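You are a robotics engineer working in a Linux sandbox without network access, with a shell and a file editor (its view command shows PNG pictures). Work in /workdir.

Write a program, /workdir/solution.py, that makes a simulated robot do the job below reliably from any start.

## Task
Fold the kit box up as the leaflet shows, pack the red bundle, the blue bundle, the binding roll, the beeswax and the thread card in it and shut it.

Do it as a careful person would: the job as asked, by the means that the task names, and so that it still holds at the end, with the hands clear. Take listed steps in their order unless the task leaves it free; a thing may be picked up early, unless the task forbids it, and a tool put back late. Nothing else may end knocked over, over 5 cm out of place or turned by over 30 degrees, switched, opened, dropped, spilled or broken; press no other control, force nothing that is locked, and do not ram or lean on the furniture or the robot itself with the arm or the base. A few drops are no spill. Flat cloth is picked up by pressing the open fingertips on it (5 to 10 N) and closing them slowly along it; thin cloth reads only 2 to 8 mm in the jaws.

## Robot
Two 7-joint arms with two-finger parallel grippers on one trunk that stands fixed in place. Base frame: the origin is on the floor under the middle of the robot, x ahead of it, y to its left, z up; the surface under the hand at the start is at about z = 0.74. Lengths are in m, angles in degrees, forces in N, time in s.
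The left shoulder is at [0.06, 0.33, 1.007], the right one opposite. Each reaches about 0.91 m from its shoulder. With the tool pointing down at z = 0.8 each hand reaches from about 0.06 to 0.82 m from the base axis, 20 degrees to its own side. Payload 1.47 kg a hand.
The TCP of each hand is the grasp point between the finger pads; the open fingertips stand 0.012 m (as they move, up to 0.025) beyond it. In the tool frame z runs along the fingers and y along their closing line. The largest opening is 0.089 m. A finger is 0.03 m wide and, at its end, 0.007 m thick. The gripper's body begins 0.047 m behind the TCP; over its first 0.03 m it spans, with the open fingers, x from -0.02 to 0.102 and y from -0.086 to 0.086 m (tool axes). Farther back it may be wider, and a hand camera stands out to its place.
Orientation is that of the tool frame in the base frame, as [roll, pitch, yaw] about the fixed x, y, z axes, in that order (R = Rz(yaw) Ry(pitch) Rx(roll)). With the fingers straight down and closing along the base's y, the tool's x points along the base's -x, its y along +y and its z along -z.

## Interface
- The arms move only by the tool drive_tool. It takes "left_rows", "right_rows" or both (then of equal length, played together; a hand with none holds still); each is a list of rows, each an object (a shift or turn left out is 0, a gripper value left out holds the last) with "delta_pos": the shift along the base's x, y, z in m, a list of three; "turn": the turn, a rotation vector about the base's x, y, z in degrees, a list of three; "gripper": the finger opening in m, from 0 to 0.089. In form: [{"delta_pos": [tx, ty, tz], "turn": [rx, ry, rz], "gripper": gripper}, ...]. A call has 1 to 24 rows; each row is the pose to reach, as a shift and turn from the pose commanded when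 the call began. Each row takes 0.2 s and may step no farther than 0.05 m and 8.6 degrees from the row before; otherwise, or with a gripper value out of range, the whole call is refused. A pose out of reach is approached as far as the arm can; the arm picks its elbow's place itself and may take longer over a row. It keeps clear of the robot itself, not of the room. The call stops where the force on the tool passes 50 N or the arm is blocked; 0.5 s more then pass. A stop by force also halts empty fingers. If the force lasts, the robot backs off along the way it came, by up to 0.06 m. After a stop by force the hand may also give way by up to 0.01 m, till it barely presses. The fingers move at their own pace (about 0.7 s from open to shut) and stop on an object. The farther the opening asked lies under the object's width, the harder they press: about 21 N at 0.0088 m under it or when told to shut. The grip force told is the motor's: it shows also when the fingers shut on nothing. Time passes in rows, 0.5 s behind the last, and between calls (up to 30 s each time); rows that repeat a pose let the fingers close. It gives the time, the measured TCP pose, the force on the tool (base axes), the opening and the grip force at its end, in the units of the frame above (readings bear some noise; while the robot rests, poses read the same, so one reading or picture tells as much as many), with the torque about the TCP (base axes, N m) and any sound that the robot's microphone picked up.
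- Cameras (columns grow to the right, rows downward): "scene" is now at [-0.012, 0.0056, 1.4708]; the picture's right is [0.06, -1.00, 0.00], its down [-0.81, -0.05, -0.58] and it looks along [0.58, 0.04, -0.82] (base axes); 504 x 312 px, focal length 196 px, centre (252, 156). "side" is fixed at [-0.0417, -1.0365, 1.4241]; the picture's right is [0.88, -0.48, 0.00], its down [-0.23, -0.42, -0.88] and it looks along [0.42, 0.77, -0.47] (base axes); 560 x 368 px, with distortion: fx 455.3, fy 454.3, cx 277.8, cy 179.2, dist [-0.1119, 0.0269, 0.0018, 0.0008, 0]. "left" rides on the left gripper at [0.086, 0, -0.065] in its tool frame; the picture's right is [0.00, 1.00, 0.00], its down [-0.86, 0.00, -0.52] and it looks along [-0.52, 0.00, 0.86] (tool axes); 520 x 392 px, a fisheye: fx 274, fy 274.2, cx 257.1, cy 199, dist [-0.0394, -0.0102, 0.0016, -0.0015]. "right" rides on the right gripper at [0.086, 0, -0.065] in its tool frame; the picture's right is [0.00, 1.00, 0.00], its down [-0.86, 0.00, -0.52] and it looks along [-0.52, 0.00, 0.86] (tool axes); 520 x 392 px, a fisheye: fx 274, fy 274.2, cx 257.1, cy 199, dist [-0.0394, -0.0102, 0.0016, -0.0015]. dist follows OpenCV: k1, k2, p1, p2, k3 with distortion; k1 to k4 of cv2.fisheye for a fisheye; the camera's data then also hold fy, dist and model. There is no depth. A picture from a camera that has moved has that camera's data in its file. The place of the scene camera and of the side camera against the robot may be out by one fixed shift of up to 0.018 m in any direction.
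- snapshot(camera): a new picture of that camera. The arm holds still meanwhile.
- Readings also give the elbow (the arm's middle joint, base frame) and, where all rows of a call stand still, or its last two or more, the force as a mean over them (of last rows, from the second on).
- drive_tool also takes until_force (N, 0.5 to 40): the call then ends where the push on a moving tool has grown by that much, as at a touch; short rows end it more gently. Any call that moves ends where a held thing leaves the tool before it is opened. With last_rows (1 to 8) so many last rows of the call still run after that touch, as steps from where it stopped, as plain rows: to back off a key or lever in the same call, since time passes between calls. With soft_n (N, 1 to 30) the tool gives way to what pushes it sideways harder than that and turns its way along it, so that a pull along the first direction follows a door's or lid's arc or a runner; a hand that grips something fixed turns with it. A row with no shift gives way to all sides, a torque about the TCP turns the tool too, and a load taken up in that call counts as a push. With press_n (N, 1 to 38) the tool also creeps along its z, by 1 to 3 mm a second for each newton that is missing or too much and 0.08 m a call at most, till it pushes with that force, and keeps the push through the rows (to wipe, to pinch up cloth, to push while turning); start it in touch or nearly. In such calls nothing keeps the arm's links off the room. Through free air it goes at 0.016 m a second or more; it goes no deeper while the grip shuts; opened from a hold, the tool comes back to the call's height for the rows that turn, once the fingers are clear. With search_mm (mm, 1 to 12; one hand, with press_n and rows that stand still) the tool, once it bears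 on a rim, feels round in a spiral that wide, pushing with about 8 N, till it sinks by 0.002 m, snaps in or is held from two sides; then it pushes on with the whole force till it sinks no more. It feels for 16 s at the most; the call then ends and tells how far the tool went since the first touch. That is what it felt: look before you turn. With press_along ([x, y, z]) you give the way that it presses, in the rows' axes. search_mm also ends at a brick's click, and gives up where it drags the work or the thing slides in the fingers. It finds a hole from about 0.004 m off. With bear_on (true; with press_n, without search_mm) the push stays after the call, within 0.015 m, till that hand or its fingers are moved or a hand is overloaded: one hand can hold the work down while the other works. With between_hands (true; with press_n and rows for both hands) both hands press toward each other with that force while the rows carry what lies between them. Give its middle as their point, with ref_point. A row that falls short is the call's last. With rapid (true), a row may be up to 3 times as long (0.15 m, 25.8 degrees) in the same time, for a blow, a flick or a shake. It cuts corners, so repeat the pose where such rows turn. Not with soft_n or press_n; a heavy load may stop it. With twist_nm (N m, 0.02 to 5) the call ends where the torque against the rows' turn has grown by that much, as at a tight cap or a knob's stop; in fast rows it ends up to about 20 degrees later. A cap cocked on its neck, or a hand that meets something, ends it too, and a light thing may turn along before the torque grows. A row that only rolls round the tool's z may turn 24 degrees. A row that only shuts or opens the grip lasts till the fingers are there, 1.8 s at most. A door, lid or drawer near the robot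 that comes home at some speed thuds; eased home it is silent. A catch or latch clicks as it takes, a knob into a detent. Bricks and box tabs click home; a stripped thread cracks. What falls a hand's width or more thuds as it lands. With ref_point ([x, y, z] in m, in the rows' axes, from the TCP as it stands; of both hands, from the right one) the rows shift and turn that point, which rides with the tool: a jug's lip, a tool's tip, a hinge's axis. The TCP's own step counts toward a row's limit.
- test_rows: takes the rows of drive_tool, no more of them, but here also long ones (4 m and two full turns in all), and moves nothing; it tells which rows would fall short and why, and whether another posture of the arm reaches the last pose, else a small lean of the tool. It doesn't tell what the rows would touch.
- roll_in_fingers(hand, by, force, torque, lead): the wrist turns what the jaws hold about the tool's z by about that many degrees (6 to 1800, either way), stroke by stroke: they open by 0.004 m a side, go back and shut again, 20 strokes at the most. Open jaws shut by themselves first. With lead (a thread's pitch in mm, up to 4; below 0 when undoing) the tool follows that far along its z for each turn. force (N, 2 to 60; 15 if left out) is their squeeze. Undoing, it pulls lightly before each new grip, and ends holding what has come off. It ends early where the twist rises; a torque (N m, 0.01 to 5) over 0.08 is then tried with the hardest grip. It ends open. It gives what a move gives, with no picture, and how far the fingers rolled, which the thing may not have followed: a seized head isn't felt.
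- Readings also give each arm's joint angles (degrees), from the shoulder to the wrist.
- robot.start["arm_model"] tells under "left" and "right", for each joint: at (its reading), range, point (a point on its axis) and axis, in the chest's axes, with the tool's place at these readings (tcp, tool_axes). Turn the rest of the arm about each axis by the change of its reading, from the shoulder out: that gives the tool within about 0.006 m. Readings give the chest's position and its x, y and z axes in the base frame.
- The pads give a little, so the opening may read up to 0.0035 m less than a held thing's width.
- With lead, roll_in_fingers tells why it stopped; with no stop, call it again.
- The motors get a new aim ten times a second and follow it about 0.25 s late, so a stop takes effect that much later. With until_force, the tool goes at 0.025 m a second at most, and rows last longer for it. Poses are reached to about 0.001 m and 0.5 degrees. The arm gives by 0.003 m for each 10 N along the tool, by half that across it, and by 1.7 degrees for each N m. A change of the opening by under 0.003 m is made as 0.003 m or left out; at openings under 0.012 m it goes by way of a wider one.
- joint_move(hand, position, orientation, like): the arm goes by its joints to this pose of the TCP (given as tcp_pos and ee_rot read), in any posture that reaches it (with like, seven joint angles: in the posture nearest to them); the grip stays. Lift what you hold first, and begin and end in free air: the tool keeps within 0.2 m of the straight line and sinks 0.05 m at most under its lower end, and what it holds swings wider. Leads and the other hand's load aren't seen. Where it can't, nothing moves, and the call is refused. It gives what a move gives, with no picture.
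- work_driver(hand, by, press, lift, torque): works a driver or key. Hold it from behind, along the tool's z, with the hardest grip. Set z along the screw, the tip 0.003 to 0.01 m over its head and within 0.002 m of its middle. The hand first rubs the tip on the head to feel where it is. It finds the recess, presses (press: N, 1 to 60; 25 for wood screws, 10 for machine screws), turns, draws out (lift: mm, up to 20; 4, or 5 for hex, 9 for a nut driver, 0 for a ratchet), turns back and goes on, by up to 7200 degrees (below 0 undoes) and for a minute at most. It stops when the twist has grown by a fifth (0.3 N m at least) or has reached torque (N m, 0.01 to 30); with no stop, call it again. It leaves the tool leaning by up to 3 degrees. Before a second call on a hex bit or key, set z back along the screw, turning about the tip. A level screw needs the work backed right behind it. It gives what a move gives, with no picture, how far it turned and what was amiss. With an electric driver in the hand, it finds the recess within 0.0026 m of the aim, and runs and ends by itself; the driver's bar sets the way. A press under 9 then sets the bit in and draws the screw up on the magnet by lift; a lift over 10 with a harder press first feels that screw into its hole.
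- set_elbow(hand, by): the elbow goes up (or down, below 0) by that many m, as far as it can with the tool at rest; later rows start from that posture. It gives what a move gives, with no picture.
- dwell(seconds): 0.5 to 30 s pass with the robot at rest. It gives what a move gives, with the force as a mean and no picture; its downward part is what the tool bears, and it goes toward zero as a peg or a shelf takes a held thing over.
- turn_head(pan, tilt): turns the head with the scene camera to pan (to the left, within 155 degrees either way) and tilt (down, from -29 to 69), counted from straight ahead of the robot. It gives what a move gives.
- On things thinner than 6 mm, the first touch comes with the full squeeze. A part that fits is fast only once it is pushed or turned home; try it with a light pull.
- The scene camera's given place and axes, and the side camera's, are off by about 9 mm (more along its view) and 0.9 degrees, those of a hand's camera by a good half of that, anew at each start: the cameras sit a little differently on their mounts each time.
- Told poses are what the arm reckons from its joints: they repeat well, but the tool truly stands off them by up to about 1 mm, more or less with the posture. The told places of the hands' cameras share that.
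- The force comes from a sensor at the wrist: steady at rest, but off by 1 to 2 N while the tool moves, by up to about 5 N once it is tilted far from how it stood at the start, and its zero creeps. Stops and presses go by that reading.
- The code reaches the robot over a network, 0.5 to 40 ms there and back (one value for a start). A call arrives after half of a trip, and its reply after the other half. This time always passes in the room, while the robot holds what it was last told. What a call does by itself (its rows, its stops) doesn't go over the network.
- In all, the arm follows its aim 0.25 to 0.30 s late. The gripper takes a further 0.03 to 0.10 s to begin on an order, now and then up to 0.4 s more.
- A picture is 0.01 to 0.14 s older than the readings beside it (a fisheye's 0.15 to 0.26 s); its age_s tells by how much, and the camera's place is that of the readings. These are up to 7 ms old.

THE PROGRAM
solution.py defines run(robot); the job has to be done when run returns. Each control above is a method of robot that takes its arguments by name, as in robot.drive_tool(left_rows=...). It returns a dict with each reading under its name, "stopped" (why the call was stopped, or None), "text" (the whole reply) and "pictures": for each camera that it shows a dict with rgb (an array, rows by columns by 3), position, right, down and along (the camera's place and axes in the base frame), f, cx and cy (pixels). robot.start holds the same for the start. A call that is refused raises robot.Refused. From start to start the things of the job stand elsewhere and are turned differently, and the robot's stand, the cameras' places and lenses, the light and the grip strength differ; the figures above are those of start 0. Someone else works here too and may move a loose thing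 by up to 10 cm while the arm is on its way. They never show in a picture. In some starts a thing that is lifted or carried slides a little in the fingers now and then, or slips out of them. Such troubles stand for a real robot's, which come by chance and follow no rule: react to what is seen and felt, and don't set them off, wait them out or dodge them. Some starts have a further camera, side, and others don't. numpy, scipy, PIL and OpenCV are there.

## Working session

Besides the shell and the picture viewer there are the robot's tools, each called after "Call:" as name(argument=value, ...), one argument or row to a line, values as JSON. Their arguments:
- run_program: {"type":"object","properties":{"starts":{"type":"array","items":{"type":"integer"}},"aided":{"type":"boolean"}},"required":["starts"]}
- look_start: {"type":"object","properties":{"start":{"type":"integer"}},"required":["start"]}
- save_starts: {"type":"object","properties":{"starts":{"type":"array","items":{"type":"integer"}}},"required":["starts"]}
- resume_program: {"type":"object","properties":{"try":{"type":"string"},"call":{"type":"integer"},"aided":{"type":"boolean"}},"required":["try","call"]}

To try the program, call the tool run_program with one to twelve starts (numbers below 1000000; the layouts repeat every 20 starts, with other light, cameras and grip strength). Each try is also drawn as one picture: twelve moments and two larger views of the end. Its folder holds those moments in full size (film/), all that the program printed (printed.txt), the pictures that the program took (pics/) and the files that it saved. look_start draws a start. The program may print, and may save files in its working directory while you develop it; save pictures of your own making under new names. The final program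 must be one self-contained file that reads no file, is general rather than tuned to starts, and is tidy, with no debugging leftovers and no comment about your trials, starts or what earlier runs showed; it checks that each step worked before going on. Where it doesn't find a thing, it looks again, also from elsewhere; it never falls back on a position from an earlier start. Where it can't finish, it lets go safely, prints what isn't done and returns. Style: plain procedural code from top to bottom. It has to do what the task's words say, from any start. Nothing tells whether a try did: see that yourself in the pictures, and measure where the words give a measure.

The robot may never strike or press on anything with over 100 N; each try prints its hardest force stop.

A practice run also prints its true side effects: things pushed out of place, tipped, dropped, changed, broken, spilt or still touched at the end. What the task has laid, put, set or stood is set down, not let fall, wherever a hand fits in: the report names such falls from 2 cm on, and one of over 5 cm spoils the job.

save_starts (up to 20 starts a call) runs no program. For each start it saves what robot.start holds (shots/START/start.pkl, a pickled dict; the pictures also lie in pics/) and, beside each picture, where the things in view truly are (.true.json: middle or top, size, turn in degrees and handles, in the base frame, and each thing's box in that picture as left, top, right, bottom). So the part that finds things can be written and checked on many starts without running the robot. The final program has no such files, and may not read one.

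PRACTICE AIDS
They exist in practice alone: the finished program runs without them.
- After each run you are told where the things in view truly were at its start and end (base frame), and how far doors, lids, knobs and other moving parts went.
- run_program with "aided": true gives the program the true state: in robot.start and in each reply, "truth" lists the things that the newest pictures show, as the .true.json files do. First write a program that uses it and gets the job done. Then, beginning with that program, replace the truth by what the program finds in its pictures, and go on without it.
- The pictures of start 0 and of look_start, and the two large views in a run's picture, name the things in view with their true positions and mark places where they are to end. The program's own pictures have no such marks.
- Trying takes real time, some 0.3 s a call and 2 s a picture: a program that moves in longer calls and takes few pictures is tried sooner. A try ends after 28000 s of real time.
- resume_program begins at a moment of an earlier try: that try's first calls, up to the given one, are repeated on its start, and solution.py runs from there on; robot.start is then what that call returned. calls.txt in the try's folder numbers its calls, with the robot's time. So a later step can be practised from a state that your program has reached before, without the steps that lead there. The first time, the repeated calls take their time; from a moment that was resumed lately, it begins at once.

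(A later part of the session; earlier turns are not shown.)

```bash
cd /workdir && cat dev/src/10_motion.py dev/src/25_things.py
```

```text
"""Fold the kit box from its flat blank, pack the five things in it and shut it.

The hands' cameras find the blank, the leaflet and the things, and measure each fold after it is made.
Every step is tried again after a setback; the steps themselves are listed in STEPS at the end.
"""
import math
import re
from itertools import product
from types import SimpleNamespace

import cv2
import numpy as np
from scipy.ndimage import map_coordinates
from scipy.optimize import least_squares
from scipy.spatial.transform import Rotation

HANDS = ("left", "right")
SHOULDER = {"left": np.array([0.06, 0.33]), "right": np.array([0.06, -0.33])}
SHOULDER_HEIGHT = 1.007
OUTWARD = {"left": 1, "right": -1}
WIDE = 0.089            # largest opening of the fingers
FINGER = 0.007          # thickness of a fingertip
UP = np.array([0.0, 0.0, 1.0])

# What is known of the robot, the table and the box; filled in as the job goes on.
rig = SimpleNamespace()
table = SimpleNamespace()
box = SimpleNamespace()


class Setback(Exception):
    """A step did not turn out as it should."""


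# ---------------------------------------------------------------- small maths

def vec(*values):
    return np.array(values, float)


def sin(degrees):
    return np.sin(np.radians(degrees))


def cos(degrees):
    return np.cos(np.radians(degrees))


def wrap(degrees, period=360.0):
    return (degrees + period / 2) % period - period / 2


def heading(direction):
    return math.degrees(math.atan2(direction[1], direction[0]))


def toward(degrees):
    return vec(cos(degrees), sin(degrees))


def turned(rotation_vector):
    return Rotation.from_rotvec(rotation_vector, degrees=True).as_matrix()


def turn_of(matrix):
    return Rotation.from_matrix(matrix).as_rotvec(degrees=True)


# ---------------------------------------------------------------- moving the hands
# A hand's pose is seven numbers: the point midway between the fingertips' ends (x, y, z),
# the heading of its camera side, the lean of the hand's top toward x and y, and the opening.

def finger_reach(opening):
    """How far the fingertips stand beyond the TCP."""
    return math.sqrt(0.055 ** 2 - ((opening - 0.018) / 2) ** 2) - 0.0296


def tool_frame(pose):
    axes = turned([-pose[5], pose[4], 0]) @ turned([0, 0, pose[3]]) @ np.diag([1.0, -1.0, -1.0])
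    return pose[:3] - axes[:, 2] * finger_reach(pose[6]), axes


def unwound(hand, pose):
    """The same pose with its heading counted within the wrist's range."""
    pose = np.array(pose, float)
    outward = heading(pose[:2] - SHOULDER[hand])
    pose[3] = outward + wrap(pose[3] - outward)
    return pose


def spare_reach(hand, pose):
    """How much farther the arm could stretch from this pose."""
    tcp, axes = tool_frame(pose)
    wrist = tcp - 0.247 * axes[:, 2] - np.r_[SHOULDER[hand], SHOULDER_HEIGHT]
    along = wrist @ axes[:, 2]
    return 0.638 - math.hypot(np.linalg.norm(wrist - along * axes[:, 2]) - 0.076, along)


def within_reach(hand, pose):
    """The same pose, leaning toward the shoulder as far as the arm's length asks for."""
    pose = unwound(hand, pose)
    for _ in range(40):
        if spare_reach(hand, pose) >= 0:
            break
        pose[4:6] += toward(heading(SHOULDER[hand] - pose[:2]))
    return pose


def measured(hand):
    """The hand's pose by the latest readings."""
    axes = Rotation.from_euler("xyz", rig.reading[hand + "_ee_rot"], degrees=True).as_matrix()
    tilt = math.degrees(math.acos(min(1.0, -axes[2, 2])))
    lean = tilt * toward(heading(-axes[:, 2]))
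    bearing = heading(turned([lean[1], -lean[0], 0]) @ axes[:, 0])
    opening = rig.goal[hand][6]
    tip = np.array(rig.reading[hand + "_tcp_pos"]) + axes[:, 2] * finger_reach(opening)
    return np.r_[tip, rig.goal[hand][3] + wrap(bearing - rig.goal[hand][3]), lean, opening]


def force(hand):
    """The force on the hand, less what it read when it was last free."""
    reading = rig.reading.get(hand + "_mean force", rig.reading[hand + "_force"])
    return np.array(reading) - rig.tare[hand]


def tare(hand):
    wait(0.5)
    rig.tare[hand] = rig.tare[hand] + force(hand)


def wait(seconds):
    rig.reading = rig.robot.dwell(seconds=seconds)


def play(ways, again=3, **options):
    """Play a list of poses for one hand or both, one a row. Returns why it stopped short, or None."""
    count = max(map(len, ways.values()))
    ways = {hand: way + way[-1:] * (count - len(way)) for hand, way in ways.items()}
    for first in range(0, count, 24):
        rows = {}
        for hand, way in ways.items():
            p0, r0 = tool_frame(rig.goal[hand])
            rows[hand + "_rows"] = batch = []
            for pose in way[first:first + 24]:
                p1, r1 = tool_frame(pose)
                batch.append({"delta_pos": (p1 - p0).tolist(), "turn": turn_of(r1 @ r0.T).tolist()})
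                if pose[6] != rig.goal[hand][6]:
                    batch[-1]["gripper"] = float(np.clip(pose[6], 0, WIDE))
                rig.goal[hand] = pose
        rig.reading = rig.robot.drive_tool(**rows, **options)
        dev_joints()
        rig.clicks += rig.reading["text"].count("click")
        why = rig.reading["stopped"] or ("out of reach" if "out of reach" in rig.reading["text"] else None)
        if why or "press_n" in options:
            for hand in ways:
                rig.goal[hand] = measured(hand)
        if why:
            dev_why(why)
            parted = re.search(r"row (\d+).*left the tool", why)
            if parted and rig.holding and rig.holding[0] in ways:
                dev_log("slip", rig.holding[0])
                raise Setback(f"the {rig.holding[1]} slipped out of the fingers")
            if not parted or not again:
                return why.split(";")[0]
            # Card that comes away from fingers that only bore on it is no reason to stop.
            rest = first + int(parted[1]) - 1
            return play({hand: stepped(rig.goal[hand], way[rest:]) for hand, way in ways.items()}, again - 1, **options)
    return None


def stepped(last, poses, step=0.04, spin=8.0):
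    """The poses, with as many put in between as the rows' limits ask for."""
    way = []
    for pose in poses:
        swing = abs(pose[3] - last[3]) + np.linalg.norm(pose[4:6] - last[4:6])
        span = max(np.linalg.norm(tool_frame(pose)[0] - tool_frame(last)[0]), np.linalg.norm(pose[:3] - last[:3]))
        count = max(1, math.ceil(max(span / step, swing / spin) - 1e-6))
        way += [last + (pose - last) * k / count for k in range(1, count)] + [pose]
        last = pose
    return way


def follow(hand, poses, step=0.04, **options):
    """Take the hand through the poses. Returns why it stopped short, or None."""
    return play({hand: stepped(rig.goal[hand], poses, step)}, **options)


def move_both(*stations):
    """Take both hands at once through these stations, each a pose for each hand."""
    ways = {hand: [] for hand in HANDS}
    for station in stations:
        for hand, way in ways.items():
            way += stepped((way or [rig.goal[hand]])[-1], [within_reach(hand, station[hand])])
        count = max(map(len, ways.values()))
        for way in ways.values():
            way += way[-1:] * (count - len(way))
    why = play(ways)
    if why:
        raise Setback(f"the hands stopped short ({why})")


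def shift(hand, by, **options):
    return follow(hand, [moved(rig.goal[hand], by)], **options)


def move(hand, poses, **options):
    """Like follow, for motions that must not stop short."""
    why = follow(hand, [within_reach(hand, pose) for pose in poses], **options)
    if why:
        raise Setback(f"the {hand} hand stopped short ({why})")


def at_height(pose, height):
    return np.r_[pose[:2], table.top + height, pose[3:]]


def square_up(hand, slack=30):
    """In free air, bring the elbow back over the line from the shoulder to the hand if it has swung away from there."""
    joints = rig.reading[hand + "_joint angles"]
    if abs(joints[2]) < slack:
        return
    lift(hand, np.clip(rig.goal[hand][2] - table.top + 0.05 * (abs(joints[2]) > 50), 0.12, 0.28))
    outward = heading(rig.goal[hand][:2] - SHOULDER[hand])
    upright = vec(-OUTWARD[hand] * outward, 15, 0, joints[3], 0, joints[5], OUTWARD[hand] * (rig.goal[hand][3] - outward))
    tcp, axes = tool_frame(rig.goal[hand])
    try:
        rig.reading = rig.robot.joint_move(hand=hand, position=tcp.tolist(), like=upright.tolist(),
                                           orientation=Rotation.from_matrix(axes).as_euler("xyz", degrees=True).tolist())
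    except rig.robot.Refused as refusal:
        dev_refused(refusal)
        return
    dev_elbow(hand, joints)
    rig.goal[hand] = measured(hand)


def other(hand):
    return HANDS[hand == "left"]


def raised(pose, height):
    return at_height(pose, max(height, pose[2] - table.top))


def moved(pose, by):
    return pose + np.r_[by, np.zeros(7 - len(by))]


def opened(pose, opening):
    return np.r_[pose[:6], opening]


def lift(hand, height):
    """Raise the hand into free air, where its measured pose is the commanded one again; aside if it can't go straight up."""
    for aside in (0, 0, 0.03, 0.05, 0.05):
        if rig.goal[hand][2] > table.top + height - 0.004:
            return
        follow(hand, [within_reach(hand, moved(raised(rig.goal[hand], height), (0, aside * OUTWARD[hand])))] * 2)
        rig.goal[hand] = measured(hand)
    raise Setback(f"the {hand} hand cannot rise")


def bring_both(poses):
    """Take both hands to these poses, keeping them high and well apart on the way."""
    for hand in HANDS:
        lift(hand, box.headroom)
    move_both(*({hand: moved(raised(station[hand], box.headroom), (0, 0.12 * OUTWARD[hand])) for hand in HANDS}
                for station in (rig.goal, poses)))
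    for hand in HANDS:
        square_up(hand)
    move_both({hand: raised(poses[hand], box.headroom) for hand in HANDS}, poses)


def touch_down(hand, depth, push=3.0):
    """Lower the hand gently until it feels a touch twice at one height. Returns whether it did."""
    tare(hand)
    start, last = rig.goal[hand], np.inf
    while follow(hand, [moved(start, -depth * UP)], 0.003, until_force=push):
        height = rig.goal[hand][2]
        rig.goal[hand] = np.r_[start[:2], height, start[3:]]
        if height > last - 0.0015:
            return True
        last = height
    return False


def bear_down(hand, push):
    """Press straight down with this force and keep pressing."""
    ease = np.zeros(3)
    for _ in range(3):
        follow(hand, [moved(rig.goal[hand], ease)] * 5, press_n=push, press_along=[0, 0, -1], bear_on=True)
        ease = force(hand) * vec(0.0003, 0.0003, 0)
        if np.linalg.norm(ease) < 0.0008 and force(hand)[2] > 0.8 * push:
            return


# ---------------------------------------------------------------- the box's own frame
# u runs away from the robot along the front crease, v toward the front wall, and heights count
# from the table. With the lid on the left the frame is a mirror image and the hands change roles.

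def box_axes():
    return np.c_[toward(box.turn), box.mirror * toward(box.turn + 90)]


def at(place, bearing, lean=(0, 0), opening=0.0):
    """A hand's pose, given in the box's frame."""
    axes = box_axes()
    return np.r_[box.middle + axes @ place[:2], table.top + place[2],
                 box.turn + box.mirror * bearing, axes @ lean, opening]


def own_side(hand):
    """+1 for the hand on the front wall's side of the box, -1 for the other."""
    return 1 if hand == box.front_hand else -1


def in_base(direction):
    return np.r_[box_axes() @ direction[:2], direction[2] if len(direction) > 2 else 0.0]


# ---------------------------------------------------------------- room for the hands
GRIP_HEIGHT = 0.005     # of the fingertips over the underside of a thing that they hold
LAYER = 0.022           # how high the things reach when they lie flat
LOOK_HEIGHT = 0.13
CARRY_HEIGHT = 0.07


def gap_to_rectangle(points, place, turn, size):
    """How far points lie outside a rectangle, seen from above; negative within it."""
    over = abs(spun(points[..., :2] - place, -turn)) - np.array(size) / 2
    return np.linalg.norm(np.maximum(over, 0), axis=-1) + np.minimum(over.max(axis=-1), 0)


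def hand_points(pose):
    """Points on the surface of the hand: first the fingertips, then its body and camera."""
    half = pose[6] / 2 + 0.01
    tips = [(x, side * y, 0) for x in (-0.015, 0, 0.015) for y in (half - 0.01, half) for side in (-1, 1)]
    body = [(x, side * min(half + 0.04, 0.086), -up) for x in (-0.03, 0.03) for side in (-1, 1) for up in (0.06, 0.1, 0.15, 0.2)]
    body += [(x, y, -up) for x in (-0.06, 0.07, 0.11) for y in (-0.03, 0.03) for up in (0.08, 0.12, 0.16, 0.2)]
    axes = tool_frame(pose)[1]
    return pose[:3] + vec(*tips) @ axes.T, pose[:3] + vec(*body) @ axes.T


def gap_to_leaflet(points):
    if table.leaflet is None:
        return np.ones(points.shape[:-1])
    depth = (points[..., :2] - table.leaflet.place) @ toward(table.leaflet.turn) + LEAFLET[0] / 2
    over_slope = ((points[..., 2] - table.top) * LEAFLET[0] - depth * LEAFLET[2]) / math.hypot(LEAFLET[0], LEAFLET[2])
    return np.maximum(gap_to_rectangle(points, table.leaflet.place, table.leaflet.turn, LEAFLET[:2]), over_slope)


def gap_to_things(points, but):
    """How far points lie from all loose things but one, seen from above."""
    gaps = [np.ones(points.shape[:-1])]
    for name, thing in THINGS.items():
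        if name != but and thing.place is not None:
            rim = spun(thing.outline, thing.turn)
            normals = (rim + np.roll(rim, 1, axis=0)) / np.linalg.norm(rim + np.roll(rim, 1, axis=0), axis=1, keepdims=True)
            gaps.append(((points[..., None, :2] - thing.place - rim) * normals).sum(axis=-1).max(axis=-1))
    return np.min(gaps, axis=0)


def gap_to_box(points):
    """How far points lie from the panels that stand up from the table."""
    gaps = [np.ones(len(points))]
    for name, (axes, origin) in panel_frames().items():
        if axes[2, 2] < cos(10):
            local, rim = (points - origin) @ axes, PANELS[name].rim
            beyond = np.maximum(rim.min(axis=0) - local[:, :2], local[:, :2] - rim.max(axis=0)).clip(0)
            gaps.append(np.linalg.norm(np.c_[beyond, local[:, 2]], axis=1) - BOARD / 2)
    return np.min(gaps, axis=0)


def room_for(pose, name):
    """The least clearance that the hand would have in this pose, at the thing of this name; no wall may pass between the fingers."""
    tips, body = hand_points(pose)
    swept = np.concatenate(np.linspace(tips[::2], tips[1::2], 30))
    whole = np.r_[swept, swept - 0.04 * tool_frame(pose)[1][:, 2], body]
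    to_things = gap_to_things(tips, name).min()
    if tips[:, 2].min() > table.top + LAYER:
        to_things = 0.008 + 0.1 * to_things
    return min(to_things, gap_to_leaflet(whole).min() - 0.01, gap_to_box(whole).min() - 0.002,
               body[:, 2].min() - table.top - LAYER)


def gap_to_work(points):
    """How far points lie from the room that the box and the folding need, on the way to the box's place and there."""
    target = work_place()
    places = np.linspace(np.r_[box.middle, box.turn], np.r_[target, 0], 8)
    return np.min([gap_to_rectangle(points, place[:2] - 0.083 * box.mirror * toward(place[2] + 90), place[2],
                                    vec(0.28, 0.567) + 2 * (0.04 if place[2] == 0 else 0.012)) for place in places], axis=0)


def work_place():
    """Where to fold the box: square to the table's edge, between that and the leaflet."""
    y = 0.085 * box.mirror
    spare = 0.012 if box.folds["far side"] > 70 else 0.0
    x = max(0.47, table.edge + 0.16 + spare)
    far_side = vec(*[(0.165 - spare, y + box.mirror * v, table.top) for v in (0.16, 0, -0.3)])
    while x > table.edge + 0.156 and gap_to_leaflet(far_side + (x, 0, 0)).min() < 0.012:
        x -= 0.002
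    return vec(x, y)


def travel(hand, pose, height=None):
    """Go up, across and down to the pose, round the leaflet if that is in the way."""
    height = height or box.headroom
    lift(hand, height)
    square_up(hand)
    here, there = rig.goal[hand], within_reach(hand, raised(pose, height))
    way = [there]
    if min(gap_to_leaflet(np.concatenate(hand_points(p))).min() for p in np.linspace(here, there, 12)[1:-1]) < 0.03:
        way = [np.r_[min(p[0], table.edge + 0.2), p[1:]] for p in (here, there)] + way
    move(hand, way)
    square_up(hand)
    move(hand, [pose])


def retire(hand):
    """Take the hand out of the other one's way."""
    if OUTWARD[hand] * rig.goal[hand][1] < 0.44 or rig.goal[hand][0] > 0.5:
        travel(hand, vec(0.4, 0.46 * OUTWARD[hand], table.top + 0.25, 0, 0, 0, 0), max(box.headroom, 0.15))


# ---------------------------------------------------------------- handling the loose things

def width_of(thing):
    return 2 * thing.outline[:, 0].max()


def in_box(place):
    """A place on the table, in the box's frame."""
    return (place - box.middle) @ box_axes()


def piled(thing):
    return thing.top > thing.height + 0.01


def stands_on_edge(name):
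    """Whether a thing looks so, or reaches too high to be explained by anything that it could lean on."""
    thing = THINGS[name]
    middle = np.r_[thing.place, table.top + LAYER][None]
    in_the_open = min(gap_to_box(middle)[0], gap_to_things(middle, name)[0]) > 0.06
    return thing.tumbled or thing.top > 0.07 or piled(thing) and in_the_open


def best_grip(name):
    """The hand and its pose that take the thing by its sides with the most room, upright if possible; or None."""
    thing = THINGS[name]
    if stands_on_edge(name):
        return None
    lowest = max(LAYER + 0.002, thing.top - 0.03) if piled(thing) else GRIP_HEIGHT
    options = []
    for hand in HANDS:
        outward = heading(thing.place - SHOULDER[hand])
        for bearing in outward + wrap(thing.turn + 90 + np.arange(0, 360, thing.period) - outward):
            for pitch, roll, spare in product((0, -10, 10, -20, 20, -30, 30), (0, -7, 7), (0.02, 0.008)):
                opening = width_of(thing) + spare
                height = lowest + 0.012 * abs(sin(pitch)) + 0.02 * abs(sin(roll))
                pose = np.r_[thing.place, table.top + height, bearing, spun(vec(pitch, roll), bearing), opening]
                cost = (abs(pitch) + abs(roll)) / 2000 + 0.004 * (spare < 0.01) + abs(bearing - outward) / 60000
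                cost += abs(bearing - rig.goal[hand][3]) / 90000 + 0.03 * np.linalg.norm(thing.place - SHOULDER[hand])
                if abs(bearing - outward) < 118 and spare_reach(hand, pose) > 0:
                    options.append((cost, hand, pose, pitch))
    best = -np.inf, None
    for cost, hand, pose, pitch in sorted(options, key=lambda option: option[0]):
        if 0.01 - cost < best[0]:
            break
        room = room_for(pose, name)
        if room > 0.001 and min(room, 0.01) - cost > best[0]:
            best = min(room, 0.01) - cost, (hand, pose, pitch)
    return best[1]


def look_closely(hand, pose, name):
    """Look at a thing from above this pose. Returns whether it still lies where it was thought to."""
    retire(other(hand))
    travel(hand, at_height(pose, LOOK_HEIGHT))
    before = THINGS[name].place
    if not find_thing(look(hand), name, before - 0.16, before + 0.16):
        THINGS[name].place = None
        raise Setback(f"the {name} is not where it was")
    return np.linalg.norm(THINGS[name].place - before) < 0.015


def best_touch(name):
    """The hand and its pose that reach a thing's top with the shut fingertips."""
    thing = THINGS[name]
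    hand = min(HANDS, key=lambda h: np.linalg.norm(thing.place - SHOULDER[h]))
    outward = heading(thing.place - SHOULDER[hand])
    turns = [wrap(thing.turn + 90 - outward, 180)] if thing.tumbled else (0, -50, 50, -100, 100)
    poses = [within_reach(hand, np.r_[thing.place, table.top + (0.06 if thing.fell else 0.03), outward + turn, lean, 0])
             for turn in turns for lean in ((0, 0), (-15, 0), (0, -15), (0, 15))]
    return hand, max(poses, key=lambda pose: round(min(room_for(pose, name), 0.008), 3))


def freest_shift(name):
    """The shift that brings a thing into more room, within reach and, if it stands on edge, over."""
    thing = THINGS[name]
    steep = thing.tumbled or (thing.top or 0) > 2 * LAYER

    def merit(by):
        path = np.c_[thing.place + np.outer(np.linspace(0, 1, 9), by), [table.top + 0.045] * 9]
        room = np.minimum.reduce([gap_to_box(path), gap_to_leaflet(path) - 0.04, gap_to_things(path, name) + steep,
                                  path[:, 0] - table.edge, path[:, 1] - table.right, table.left - path[:, 1]])
        if room.min() < min(room[0], 0.025) - 0.003:
            return -np.inf
        too_far = max(0, min(np.linalg.norm(path[-1, :2] - place) for place in SHOULDER.values()) - 0.6)
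        return min(room[-1], 0.07) - 0.6 * too_far + 0.3 * thing.tumbled * abs(by @ toward(thing.turn)) - 0.05 * np.linalg.norm(by)
    return max((far * toward(way) for far in (0.015, 0.03, 0.05, 0.07)[2 * steep:] for way in range(0, 360, 15)), key=merit)


def feel_top(name):
    """Lower the shut fingertips on a thing and note how high its top is. Returns the hand."""
    thing = THINGS[name]
    for _ in range(2):
        hand, pose = best_touch(name)
        look_closely(hand, moved(pose, -0.05 * toward(pose[3])), name)
    hand, pose = best_touch(name)
    if thing.tumbled:
        away = freest_shift(name)
        pose = moved(pose, 0.004 * away / np.linalg.norm(away))
    travel(hand, at_height(pose, 0.095))
    if not touch_down(hand, 0.085, 2.5):
        raise Setback(f"the fingers missed the {name}")
    thing.top = rig.goal[hand][2] - table.top
    dev_log("top", hand)
    return hand


def slide_thing(hand, name):
    """Draw the thing that the fingertips rest on into the open; if it lies in the box, the other hand pins the lid."""
    if hand == box.front_hand and abs(in_box(THINGS[name].place)).max() < 0.11:
        travel(box.lid_hand, at(vec(0, -0.29, 0.025), 0, (0, -15)))
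        tare(box.lid_hand)
        bear_down(box.lid_hand, 15)
    follow(hand, [moved(rig.goal[hand], freest_shift(name))], 0.004, press_n=4, press_along=[0, 0, -1])
    dev_log("slid", hand)
    if THINGS[name].fell:
        THINGS[name].top = None
    take_stock()


def holds(hand, name):
    return rig.reading[hand + "_gripper_width"] > width_of(THINGS[name]) - 0.0065


def find_grip(name):
    """Look closely at a thing, feel how it lies if it fell, and slide it until the fingers can take it."""
    thing = THINGS[name]
    for attempt in range(10):
        if thing.top is None or best_grip(name) is None:
            cramped = attempt > 0 and thing.top is not None
            hand = feel_top(name)
            if cramped or best_grip(name) is None:
                slide_thing(hand, name)
                continue
        hand, pose, _ = best_grip(name)
        if look_closely(hand, pose, name):
            grip = best_grip(name)
            if grip and grip[0] == hand:
                return grip
    raise Setback(f"there is no way to grip the {name}")


def pick_up(name):
    """Take a thing by its sides. Returns the hand and how far that leans along the fingers' width."""
    thing = THINGS[name]
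    hand, pose, pitch = find_grip(name)
    gently = 0.055 if gap_to_box(pose[None, :3])[0] < 0.07 else 0.024
    move(hand, [at_height(pose, LOOK_HEIGHT), moved(pose, gently * UP)])
    if not touch_down(hand, gently, 4.0) or rig.goal[hand][2] < pose[2] + 0.009:
        move(hand, [opened(rig.goal[hand], width_of(thing) - 0.01)] * 5)
    dev_log("gripped", hand)
    if holds(hand, name) and rig.reading[hand + "_gripper_width"] < width_of(thing) + 0.002:
        rig.holding = hand, name
        thing.hang = rig.goal[hand][2] - table.top
        thing.fell, thing.top = True, None      # until it has been set down
        return hand, pitch
    if piled(thing):
        let_go()
        slide_thing(feel_top(name), name)
    raise Setback(f"the fingers did not get hold of the {name}")


def set_down(hand, name, pose, gently, leeway):
    """Lower what the hand holds from above this pose, the last stretch gently, and let go if it rests within `leeway` of it."""
    thing = THINGS[name]
    move(hand, [at_height(pose, rig.goal[hand][2] - table.top), moved(pose, gently * UP)])
    touch_down(hand, gently + 0.006, 3.0)
    dev_log("set", hand)
    if not holds(hand, name):
        raise Setback(f"the {name} slipped out of the fingers")
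    if rig.goal[hand][2] > pose[2] + leeway:
        raise Setback(f"the {name} came down on something")
    rig.holding = None
    move(hand, [opened(rig.goal[hand], width_of(thing) + 0.005)] * 3)
    thing.place, thing.turn = pose[:2], pose[3] - 90
    thing.fell = rig.goal[hand][2] > pose[2] + 0.013 or thing.hang > LAYER
    thing.top = None if thing.fell else thing.height + BOARD
    lift(hand, 0.08)


def set_aside(hand, name, pitch):
    """Put what the hand holds on a free place of the mat, clear of the work and easy to reach."""
    thing = THINGS[name]
    radius = np.linalg.norm(thing.outline, axis=1).max()
    places = grid((table.edge + 0.03 + radius, table.right + 0.02 + radius), (0.8, table.left - 0.02 - radius), 0.01).reshape(-1, 2)
    points = np.c_[places, np.full(len(places), table.top)]
    reach = np.linalg.norm(places - SHOULDER[hand], axis=1)
    room = np.minimum.reduce([gap_to_work(points) - 0.012, gap_to_things(points, name) - 0.035, gap_to_leaflet(points) - 0.09]) - radius
    place = places[np.argmax(np.minimum.reduce([room, 0.64 - reach, reach - 0.28, 0 * room]) - 0.02 * np.linalg.norm(places - thing.place, axis=1))]
    bearing = heading(place - SHOULDER[hand])
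    pose = np.r_[place, table.top + GRIP_HEIGHT + 0.012 * abs(sin(pitch)), bearing, pitch * toward(bearing), rig.goal[hand][6]]
    height = CARRY_HEIGHT + thing.hang - GRIP_HEIGHT
    travel(hand, at_height(pose, height), height)
    set_down(hand, name, pose, thing.hang + 0.025, height)


def in_the_way(name):
    thing = THINGS[name]
    return not thing.packed and gap_to_work(thing.place + spun(thing.outline, thing.turn)).min() < 0


def clear_work_room():
    for name in THINGS:
        if in_the_way(name):
            hand, pitch = pick_up(name)
            set_aside(hand, name, pitch)
```

```bash
cd /workdir && cat dev/src/28_stock.py dev/src/40_pack.py dev/src/50_run.py
```

```text
# ---------------------------------------------------------------- taking stock

def survey(along=0.0, across=0.0):
    """Pictures of the whole table from both hands; the arguments shift the places that they are taken from."""
    views = []
    stations = [{hand: vec(0.5 + along, 0.07 + across + out * side, table.top + 0.26, -90 * side, 0, lean * side, 0)
                 for hand, side in OUTWARD.items()} for out, lean in ((0.38, -3), (0.17, 8))]
    for hand in HANDS:
        if table.edge is not None:
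            travel(hand, stations[0][hand], max(box.headroom, 0.15))
    for station in stations:
        move_both(station)
        views += look(*HANDS)
        for hand in HANDS:
            square_up(hand)
    return views


def find_things(views):
    """Find all that is not yet packed, looking again from elsewhere for what does not show."""
    missing = [name for name, thing in THINGS.items() if not thing.packed]
    for name in set(THINGS) - set(missing):
        find_thing(views, name, box.middle - 0.09, box.middle + 0.09)
    for offset in ((-0.08, 0.08), (0.06, -0.08), (0.0, 0.16), None):
        missing = [name for name in missing if not find_thing(views, name, (0, -1), (2, 1))]
        if not missing:
            return
        if offset:
            views = survey(*offset)
    raise Setback("not to be found: " + ", ".join(missing))


def study_blank():
    """Find the flat blank, feel the table's height and learn from the blank how the cameras sit."""
    views = survey()
    find_table(views)
    find_leaflet(views)
    box.mirror, box.turn = 1, 0.0
    search_box(views, np.arange(0, 360, 4))
    if abs(box.turn) > 90:
        box.mirror, box.turn = -1, wrap(box.turn + 180)
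    box.front_hand, box.lid_hand = HANDS[::box.mirror]
    if sum(outline_agreement(views)) < 20:
        raise Setback("the blank is not to be found")
    near = []
    centre, axis = at(vec(0, -0.083, 0), 0)[:2], toward(box.turn + 90)
    for bearing, height in ((-90, 0.13), (80, 0.13), (0, 0.17)):
        move_both({hand: np.r_[centre + 0.16 * side * axis, table.top + height, bearing * side, 0, 4 * side, 0] for hand, side in OUTWARD.items()})
        near += look(*HANDS)
    move(box.front_hand, [at(vec(0, 0.06, 0.02), 0, (0, 4))])
    if not touch_down(box.front_hand, 0.035):
        raise Setback("there is no table under the blank")
    table.top = rig.goal[box.front_hand][2] - BOARD
    lift(box.front_hand, box.headroom)
    if not fit_box(views + near, calibrate=True):
        raise Setback("the pictures of the blank do not agree")
    find_table(views)
    find_leaflet(views)
    find_things(views)


def locate(*hands):
    """Fit the box's place to new pictures from where the hands are."""
    views = look(*hands or HANDS)
    if not fit_box(views, leeway=5):
        raise Setback("the box does not lie as expected")
    return views


def recognise_box(views):
    """Fit the box and its folds to pictures that show all of it, searching for it if it has moved."""
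    for search in (False, True):
        if search:
            search_box(views, np.arange(-40, 41, 4))
        guess_folds(views)
        loose = [name for name, angle in box.folds.items()
                 if angle and name not in box.settled and not (name.endswith(" ear") and angle > 75)]
        if fit_box(views, loose) or fit_box(views):
            top = max(placed(frame, PANELS[name].rim)[:, 2].max() for name, frame in panel_frames().items())
            box.headroom = max(0.12, top - table.top + 0.04)
            return
    raise Setback("the box is lost from sight")


def inspect():
    """Look the whole box over from two places above it, and note anything that has been moved into the way."""
    height = max(box.headroom, 0.18)
    views = []
    for go, u, v in ((bring_both, -0.05, -0.05), (move_both, 0.05, 0.0)):
        go({box.front_hand: at(vec(u, v, height), -90, (0, 6)), box.lid_hand: at(vec(u - 0.02, v - 0.33, height), 0, (-10, -6))})
        views += look(*HANDS)
    recognise_box(views)
    box.guesses = []
    for name, thing in THINGS.items():
        if not thing.packed:
            find_thing(views[2:], name, box.middle - (0.22, 0.42), box.middle + (0.22, 0.42), 1.45)


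def take_stock():
    """Find the box and all things anew."""
    views = survey()
    recognise_box(views)
    find_things(views)
    if box.guesses:
        inspect()


def slide_box(slack=1.0):
    """Slide the box to its place with the fingertips of both hands, if it is off by more than `slack` times what is usual."""
    def poses(height):
        return {hand: at(np.r_[place, height], -90 * own_side(hand), vec(0, 5 * own_side(hand)), 0.06) for hand, place in spots.items()}
    target = work_place()
    for _ in range(8):
        beside_wings = [at(vec(u, -0.24, 0), 0)[:3] for u in (0.15, -0.135)]
        if ((abs(np.r_[target - box.middle, box.turn]) < slack * vec(0.005, 0.02, 2.5)).all() and box.middle[0] > table.edge + 0.153
                and gap_to_leaflet(beside_wings[0]) > 0.007 and beside_wings[1][0] > table.edge + 0.004):
            return
        slack = 1.0
        spots = {box.front_hand: vec(0, 0.03 if box.folds["inner wall"] else 0.16), box.lid_hand: vec(0, -0.26)}
        for place in spots.values():
            while at(np.r_[place, 0], 0)[0] < table.edge + 0.055 and place[0] < 0.06:
                place[0] += 0.01
        bring_both(poses(box.headroom))
        locate()
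        move_both(poses(0.009))
        for hand in HANDS:
            tare(hand)
        play({hand: [rig.goal[hand]] * 6 for hand in HANDS}, press_n=10, press_along=[0, 0, -1])
        start = np.r_[box.middle, box.turn]
        change = np.r_[target, 0] - start
        change += 0.4 * np.clip(change, -vec(0.03, 0.03, 8), vec(0.03, 0.03, 8))
        ways = {hand: [] for hand in HANDS}
        count = math.ceil((np.linalg.norm(change[:2]) + 0.005 * abs(change[2])) / 0.006) + 1
        for place in np.linspace(start, start + change, count + 1)[1:]:
            box.middle, box.turn = place[:2], place[2]
            for hand in HANDS:
                ways[hand].append(within_reach(hand, poses(rig.goal[hand][2] - table.top)[hand]))
        play(ways, press_n=10, press_along=[0, 0, -1])
        play({hand: [at_height(rig.goal[hand], height) for height in (0.02, 0.05)] for hand in HANDS})
        move_both(poses(0.18))
        views = look(*HANDS)
        search_box(views, np.arange(-16, 17, 2))
        recognise_box(views)
    raise Setback("the box does not slide to its place")


# ---------------------------------------------------------------- packing
# Each thing's place in the box and the direction in which the fingers hold it there.
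SLOTS = {
    "red bundle": (0.044, -0.041, 0),
    "blue bundle": (-0.033, -0.008, 90),
    "binding roll": (-0.040, -0.062, 0),
    "beeswax": (-0.040, 0.049, 0),
    "thread card": (0.043, 0.043, 0),
}


def lies_well(name):
    """Whether a thing has been set down in its place; after several tries it is enough that it lies low enough in the box."""
    thing = THINGS[name]
    if thing.tries >= 4:
        if thing.top is None:
            feel_top(name)
        return thing.top < 2 * LAYER and abs(in_box(thing.place)).max() < 0.072
    return not thing.fell and np.linalg.norm(in_box(thing.place) - SLOTS[name][:2]) < 0.008


def put_in_box(name):
    """Carry a thing to its place in the box, set it down there and look how it lies."""
    thing = THINGS[name]
    hand, pitch = pick_up(name)
    while pitch or thing.hang > LAYER:
        set_aside(hand, name, pitch)
        hand, pitch = pick_up(name)

    def slot(height):
        u, v, closing = SLOTS[name]
        poses = [at(vec(u, v, height), closing + turn, opening=rig.goal[hand][6]) for turn in (-90, 90)]
        return min(poses, key=lambda pose: abs(wrap(pose[3] - heading(pose[:2] - SHOULDER[hand]))))
    travel(hand, slot(CARRY_HEIGHT), CARRY_HEIGHT)
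    set_down(hand, name, slot(BOARD + GRIP_HEIGHT), 0.055, 0.013 if thing.tries < 4 else LAYER)
    lift(hand, LOOK_HEIGHT)
    before = box.middle, box.turn
    views = locate(hand)
    if np.linalg.norm(box.middle - before[0]) < 0.006:
        box.middle, box.turn = before
    if not find_thing(views, name, box.middle - 0.09, box.middle + 0.09):
        raise Setback(f"the {name} is not to be seen in the box")
    dev_lies(name)


def pack(name):
    thing = THINGS[name]
    while not lies_well(name):
        thing.tries += 1
        if thing.tries > 8:
            raise Setback(f"the {name} does not go into the box")
        put_in_box(name)
    thing.packed = True


def check_contents():
    """See from above that all things are still in the box, having packed again any that was found missing."""
    for name, thing in THINGS.items():
        if not thing.packed:
            pack(name)
    retire(box.lid_hand)
    views = []
    for v in (0.03, -0.03):
        travel(box.front_hand, at(vec(-0.01, v, 0.16), 0, opening=0.06))
        views += look(box.front_hand)
    missing = [name for name in THINGS if not find_thing(views, name, box.middle - 0.09, box.middle + 0.09, 0.7)]
    for name in missing:
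        THINGS[name].packed = False
    if missing:
        raise Setback("not to be seen in the box: " + ", ".join(missing))


# ---------------------------------------------------------------- the job

def begin(robot):
    """Take over the robot as it stands."""
    rig.robot, rig.reading, rig.clicks, rig.holding = robot, robot.start, 0, None
    rig.tare = {hand: np.zeros(3) for hand in HANDS}
    rig.mount = {hand: np.zeros(6) for hand in HANDS}
    rig.balance = {hand: (np.zeros(2), 115.0) for hand in HANDS}
    rig.goal = {hand: vec(0, 0, 0, 0, 0, 0, robot.start[hand + "_gripper_width"]) for hand in HANDS}
    for hand in HANDS:
        pose = measured(hand)
        by_wrist = heading(pose[:2] - SHOULDER[hand]) + OUTWARD[hand] * robot.start[hand + "_joint angles"][6]
        pose[3] = by_wrist + wrap(pose[3] - by_wrist)
        rig.goal[hand] = pose
    table.top, table.edge, table.leaflet = 0.74, None, None
    box.middle, box.folds, box.headroom = vec(0.5, 0.0), dict.fromkeys(PANELS, 0.0), 0.12
    box.guesses, box.settled = [], set()
    for thing in THINGS.values():
        thing.place, thing.turn, thing.top, thing.tries = None, 0.0, thing.height, 0
        thing.packed = thing.fell = thing.tumbled = False


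def let_go():
    """Set down what a hand holds, free the fingers and raise both hands."""
    for hand in HANDS:
        rig.goal[hand] = measured(hand)
    if rig.holding and holds(*rig.holding):
        set_aside(*rig.holding, 0)
    rig.holding = None
    for hand in HANDS:
        follow(hand, [opened(rig.goal[hand], np.clip(rig.reading[hand + "_gripper_width"] + 0.008, 0.02, WIDE))] * 3)
        lift(hand, box.headroom)


def give_up():
    """Leave the work with empty hands, as far as that can be done safely."""
    for _ in range(3):
        try:
            let_go()
            return
        except (Setback, rig.robot.Refused) as trouble:
            print(f"letting go: {trouble}")


def carry_out(what, step):
    """Do one step of the job, taking stock and trying again after a setback. Returns whether it got done."""
    for attempt in range(8):
        try:
            if attempt:
                let_go()
            if attempt and step != study_blank:
                take_stock()
            if step != study_blank and not box.folds["back wall"]:
                clear_work_room()
                slide_box(3.0 if box.folds["far side"] and not attempt else 1.0)
            step()
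            return True
        except (Setback, rig.robot.Refused) as trouble:
            print(f"{what}: {trouble}")
            dev_trouble()
    return False


STEPS = [
    ("finding the blank", study_blank),
    ("the far side", lambda: fold_side(1)),
    ("the near side", lambda: fold_side(-1)),
    ("the back ears", lambda: fold_ears(-1)),
    ("the front ears", lambda: fold_ears(1)),
    ("the front wall", roll_front),
    ("the far wing", lambda: fold_wing(1)),
    ("the near wing", lambda: fold_wing(-1)),
    ("the flap", fold_flap),
    ("the back wall", lambda: swing_lid(0)),
    *((f"packing the {name}", lambda name=name: pack(name)) for name in THINGS),
    ("checking the contents", check_contents),
    ("shutting the lid", shut_lid),
]


def run(robot):
    begin(robot)
    for number, (what, step) in enumerate(STEPS):
        if not carry_out(what, step):
            print("Not done: " + "; ".join(left for left, _ in STEPS[number:]))
            give_up()
            return
    print("The box is folded, packed and shut.")
```

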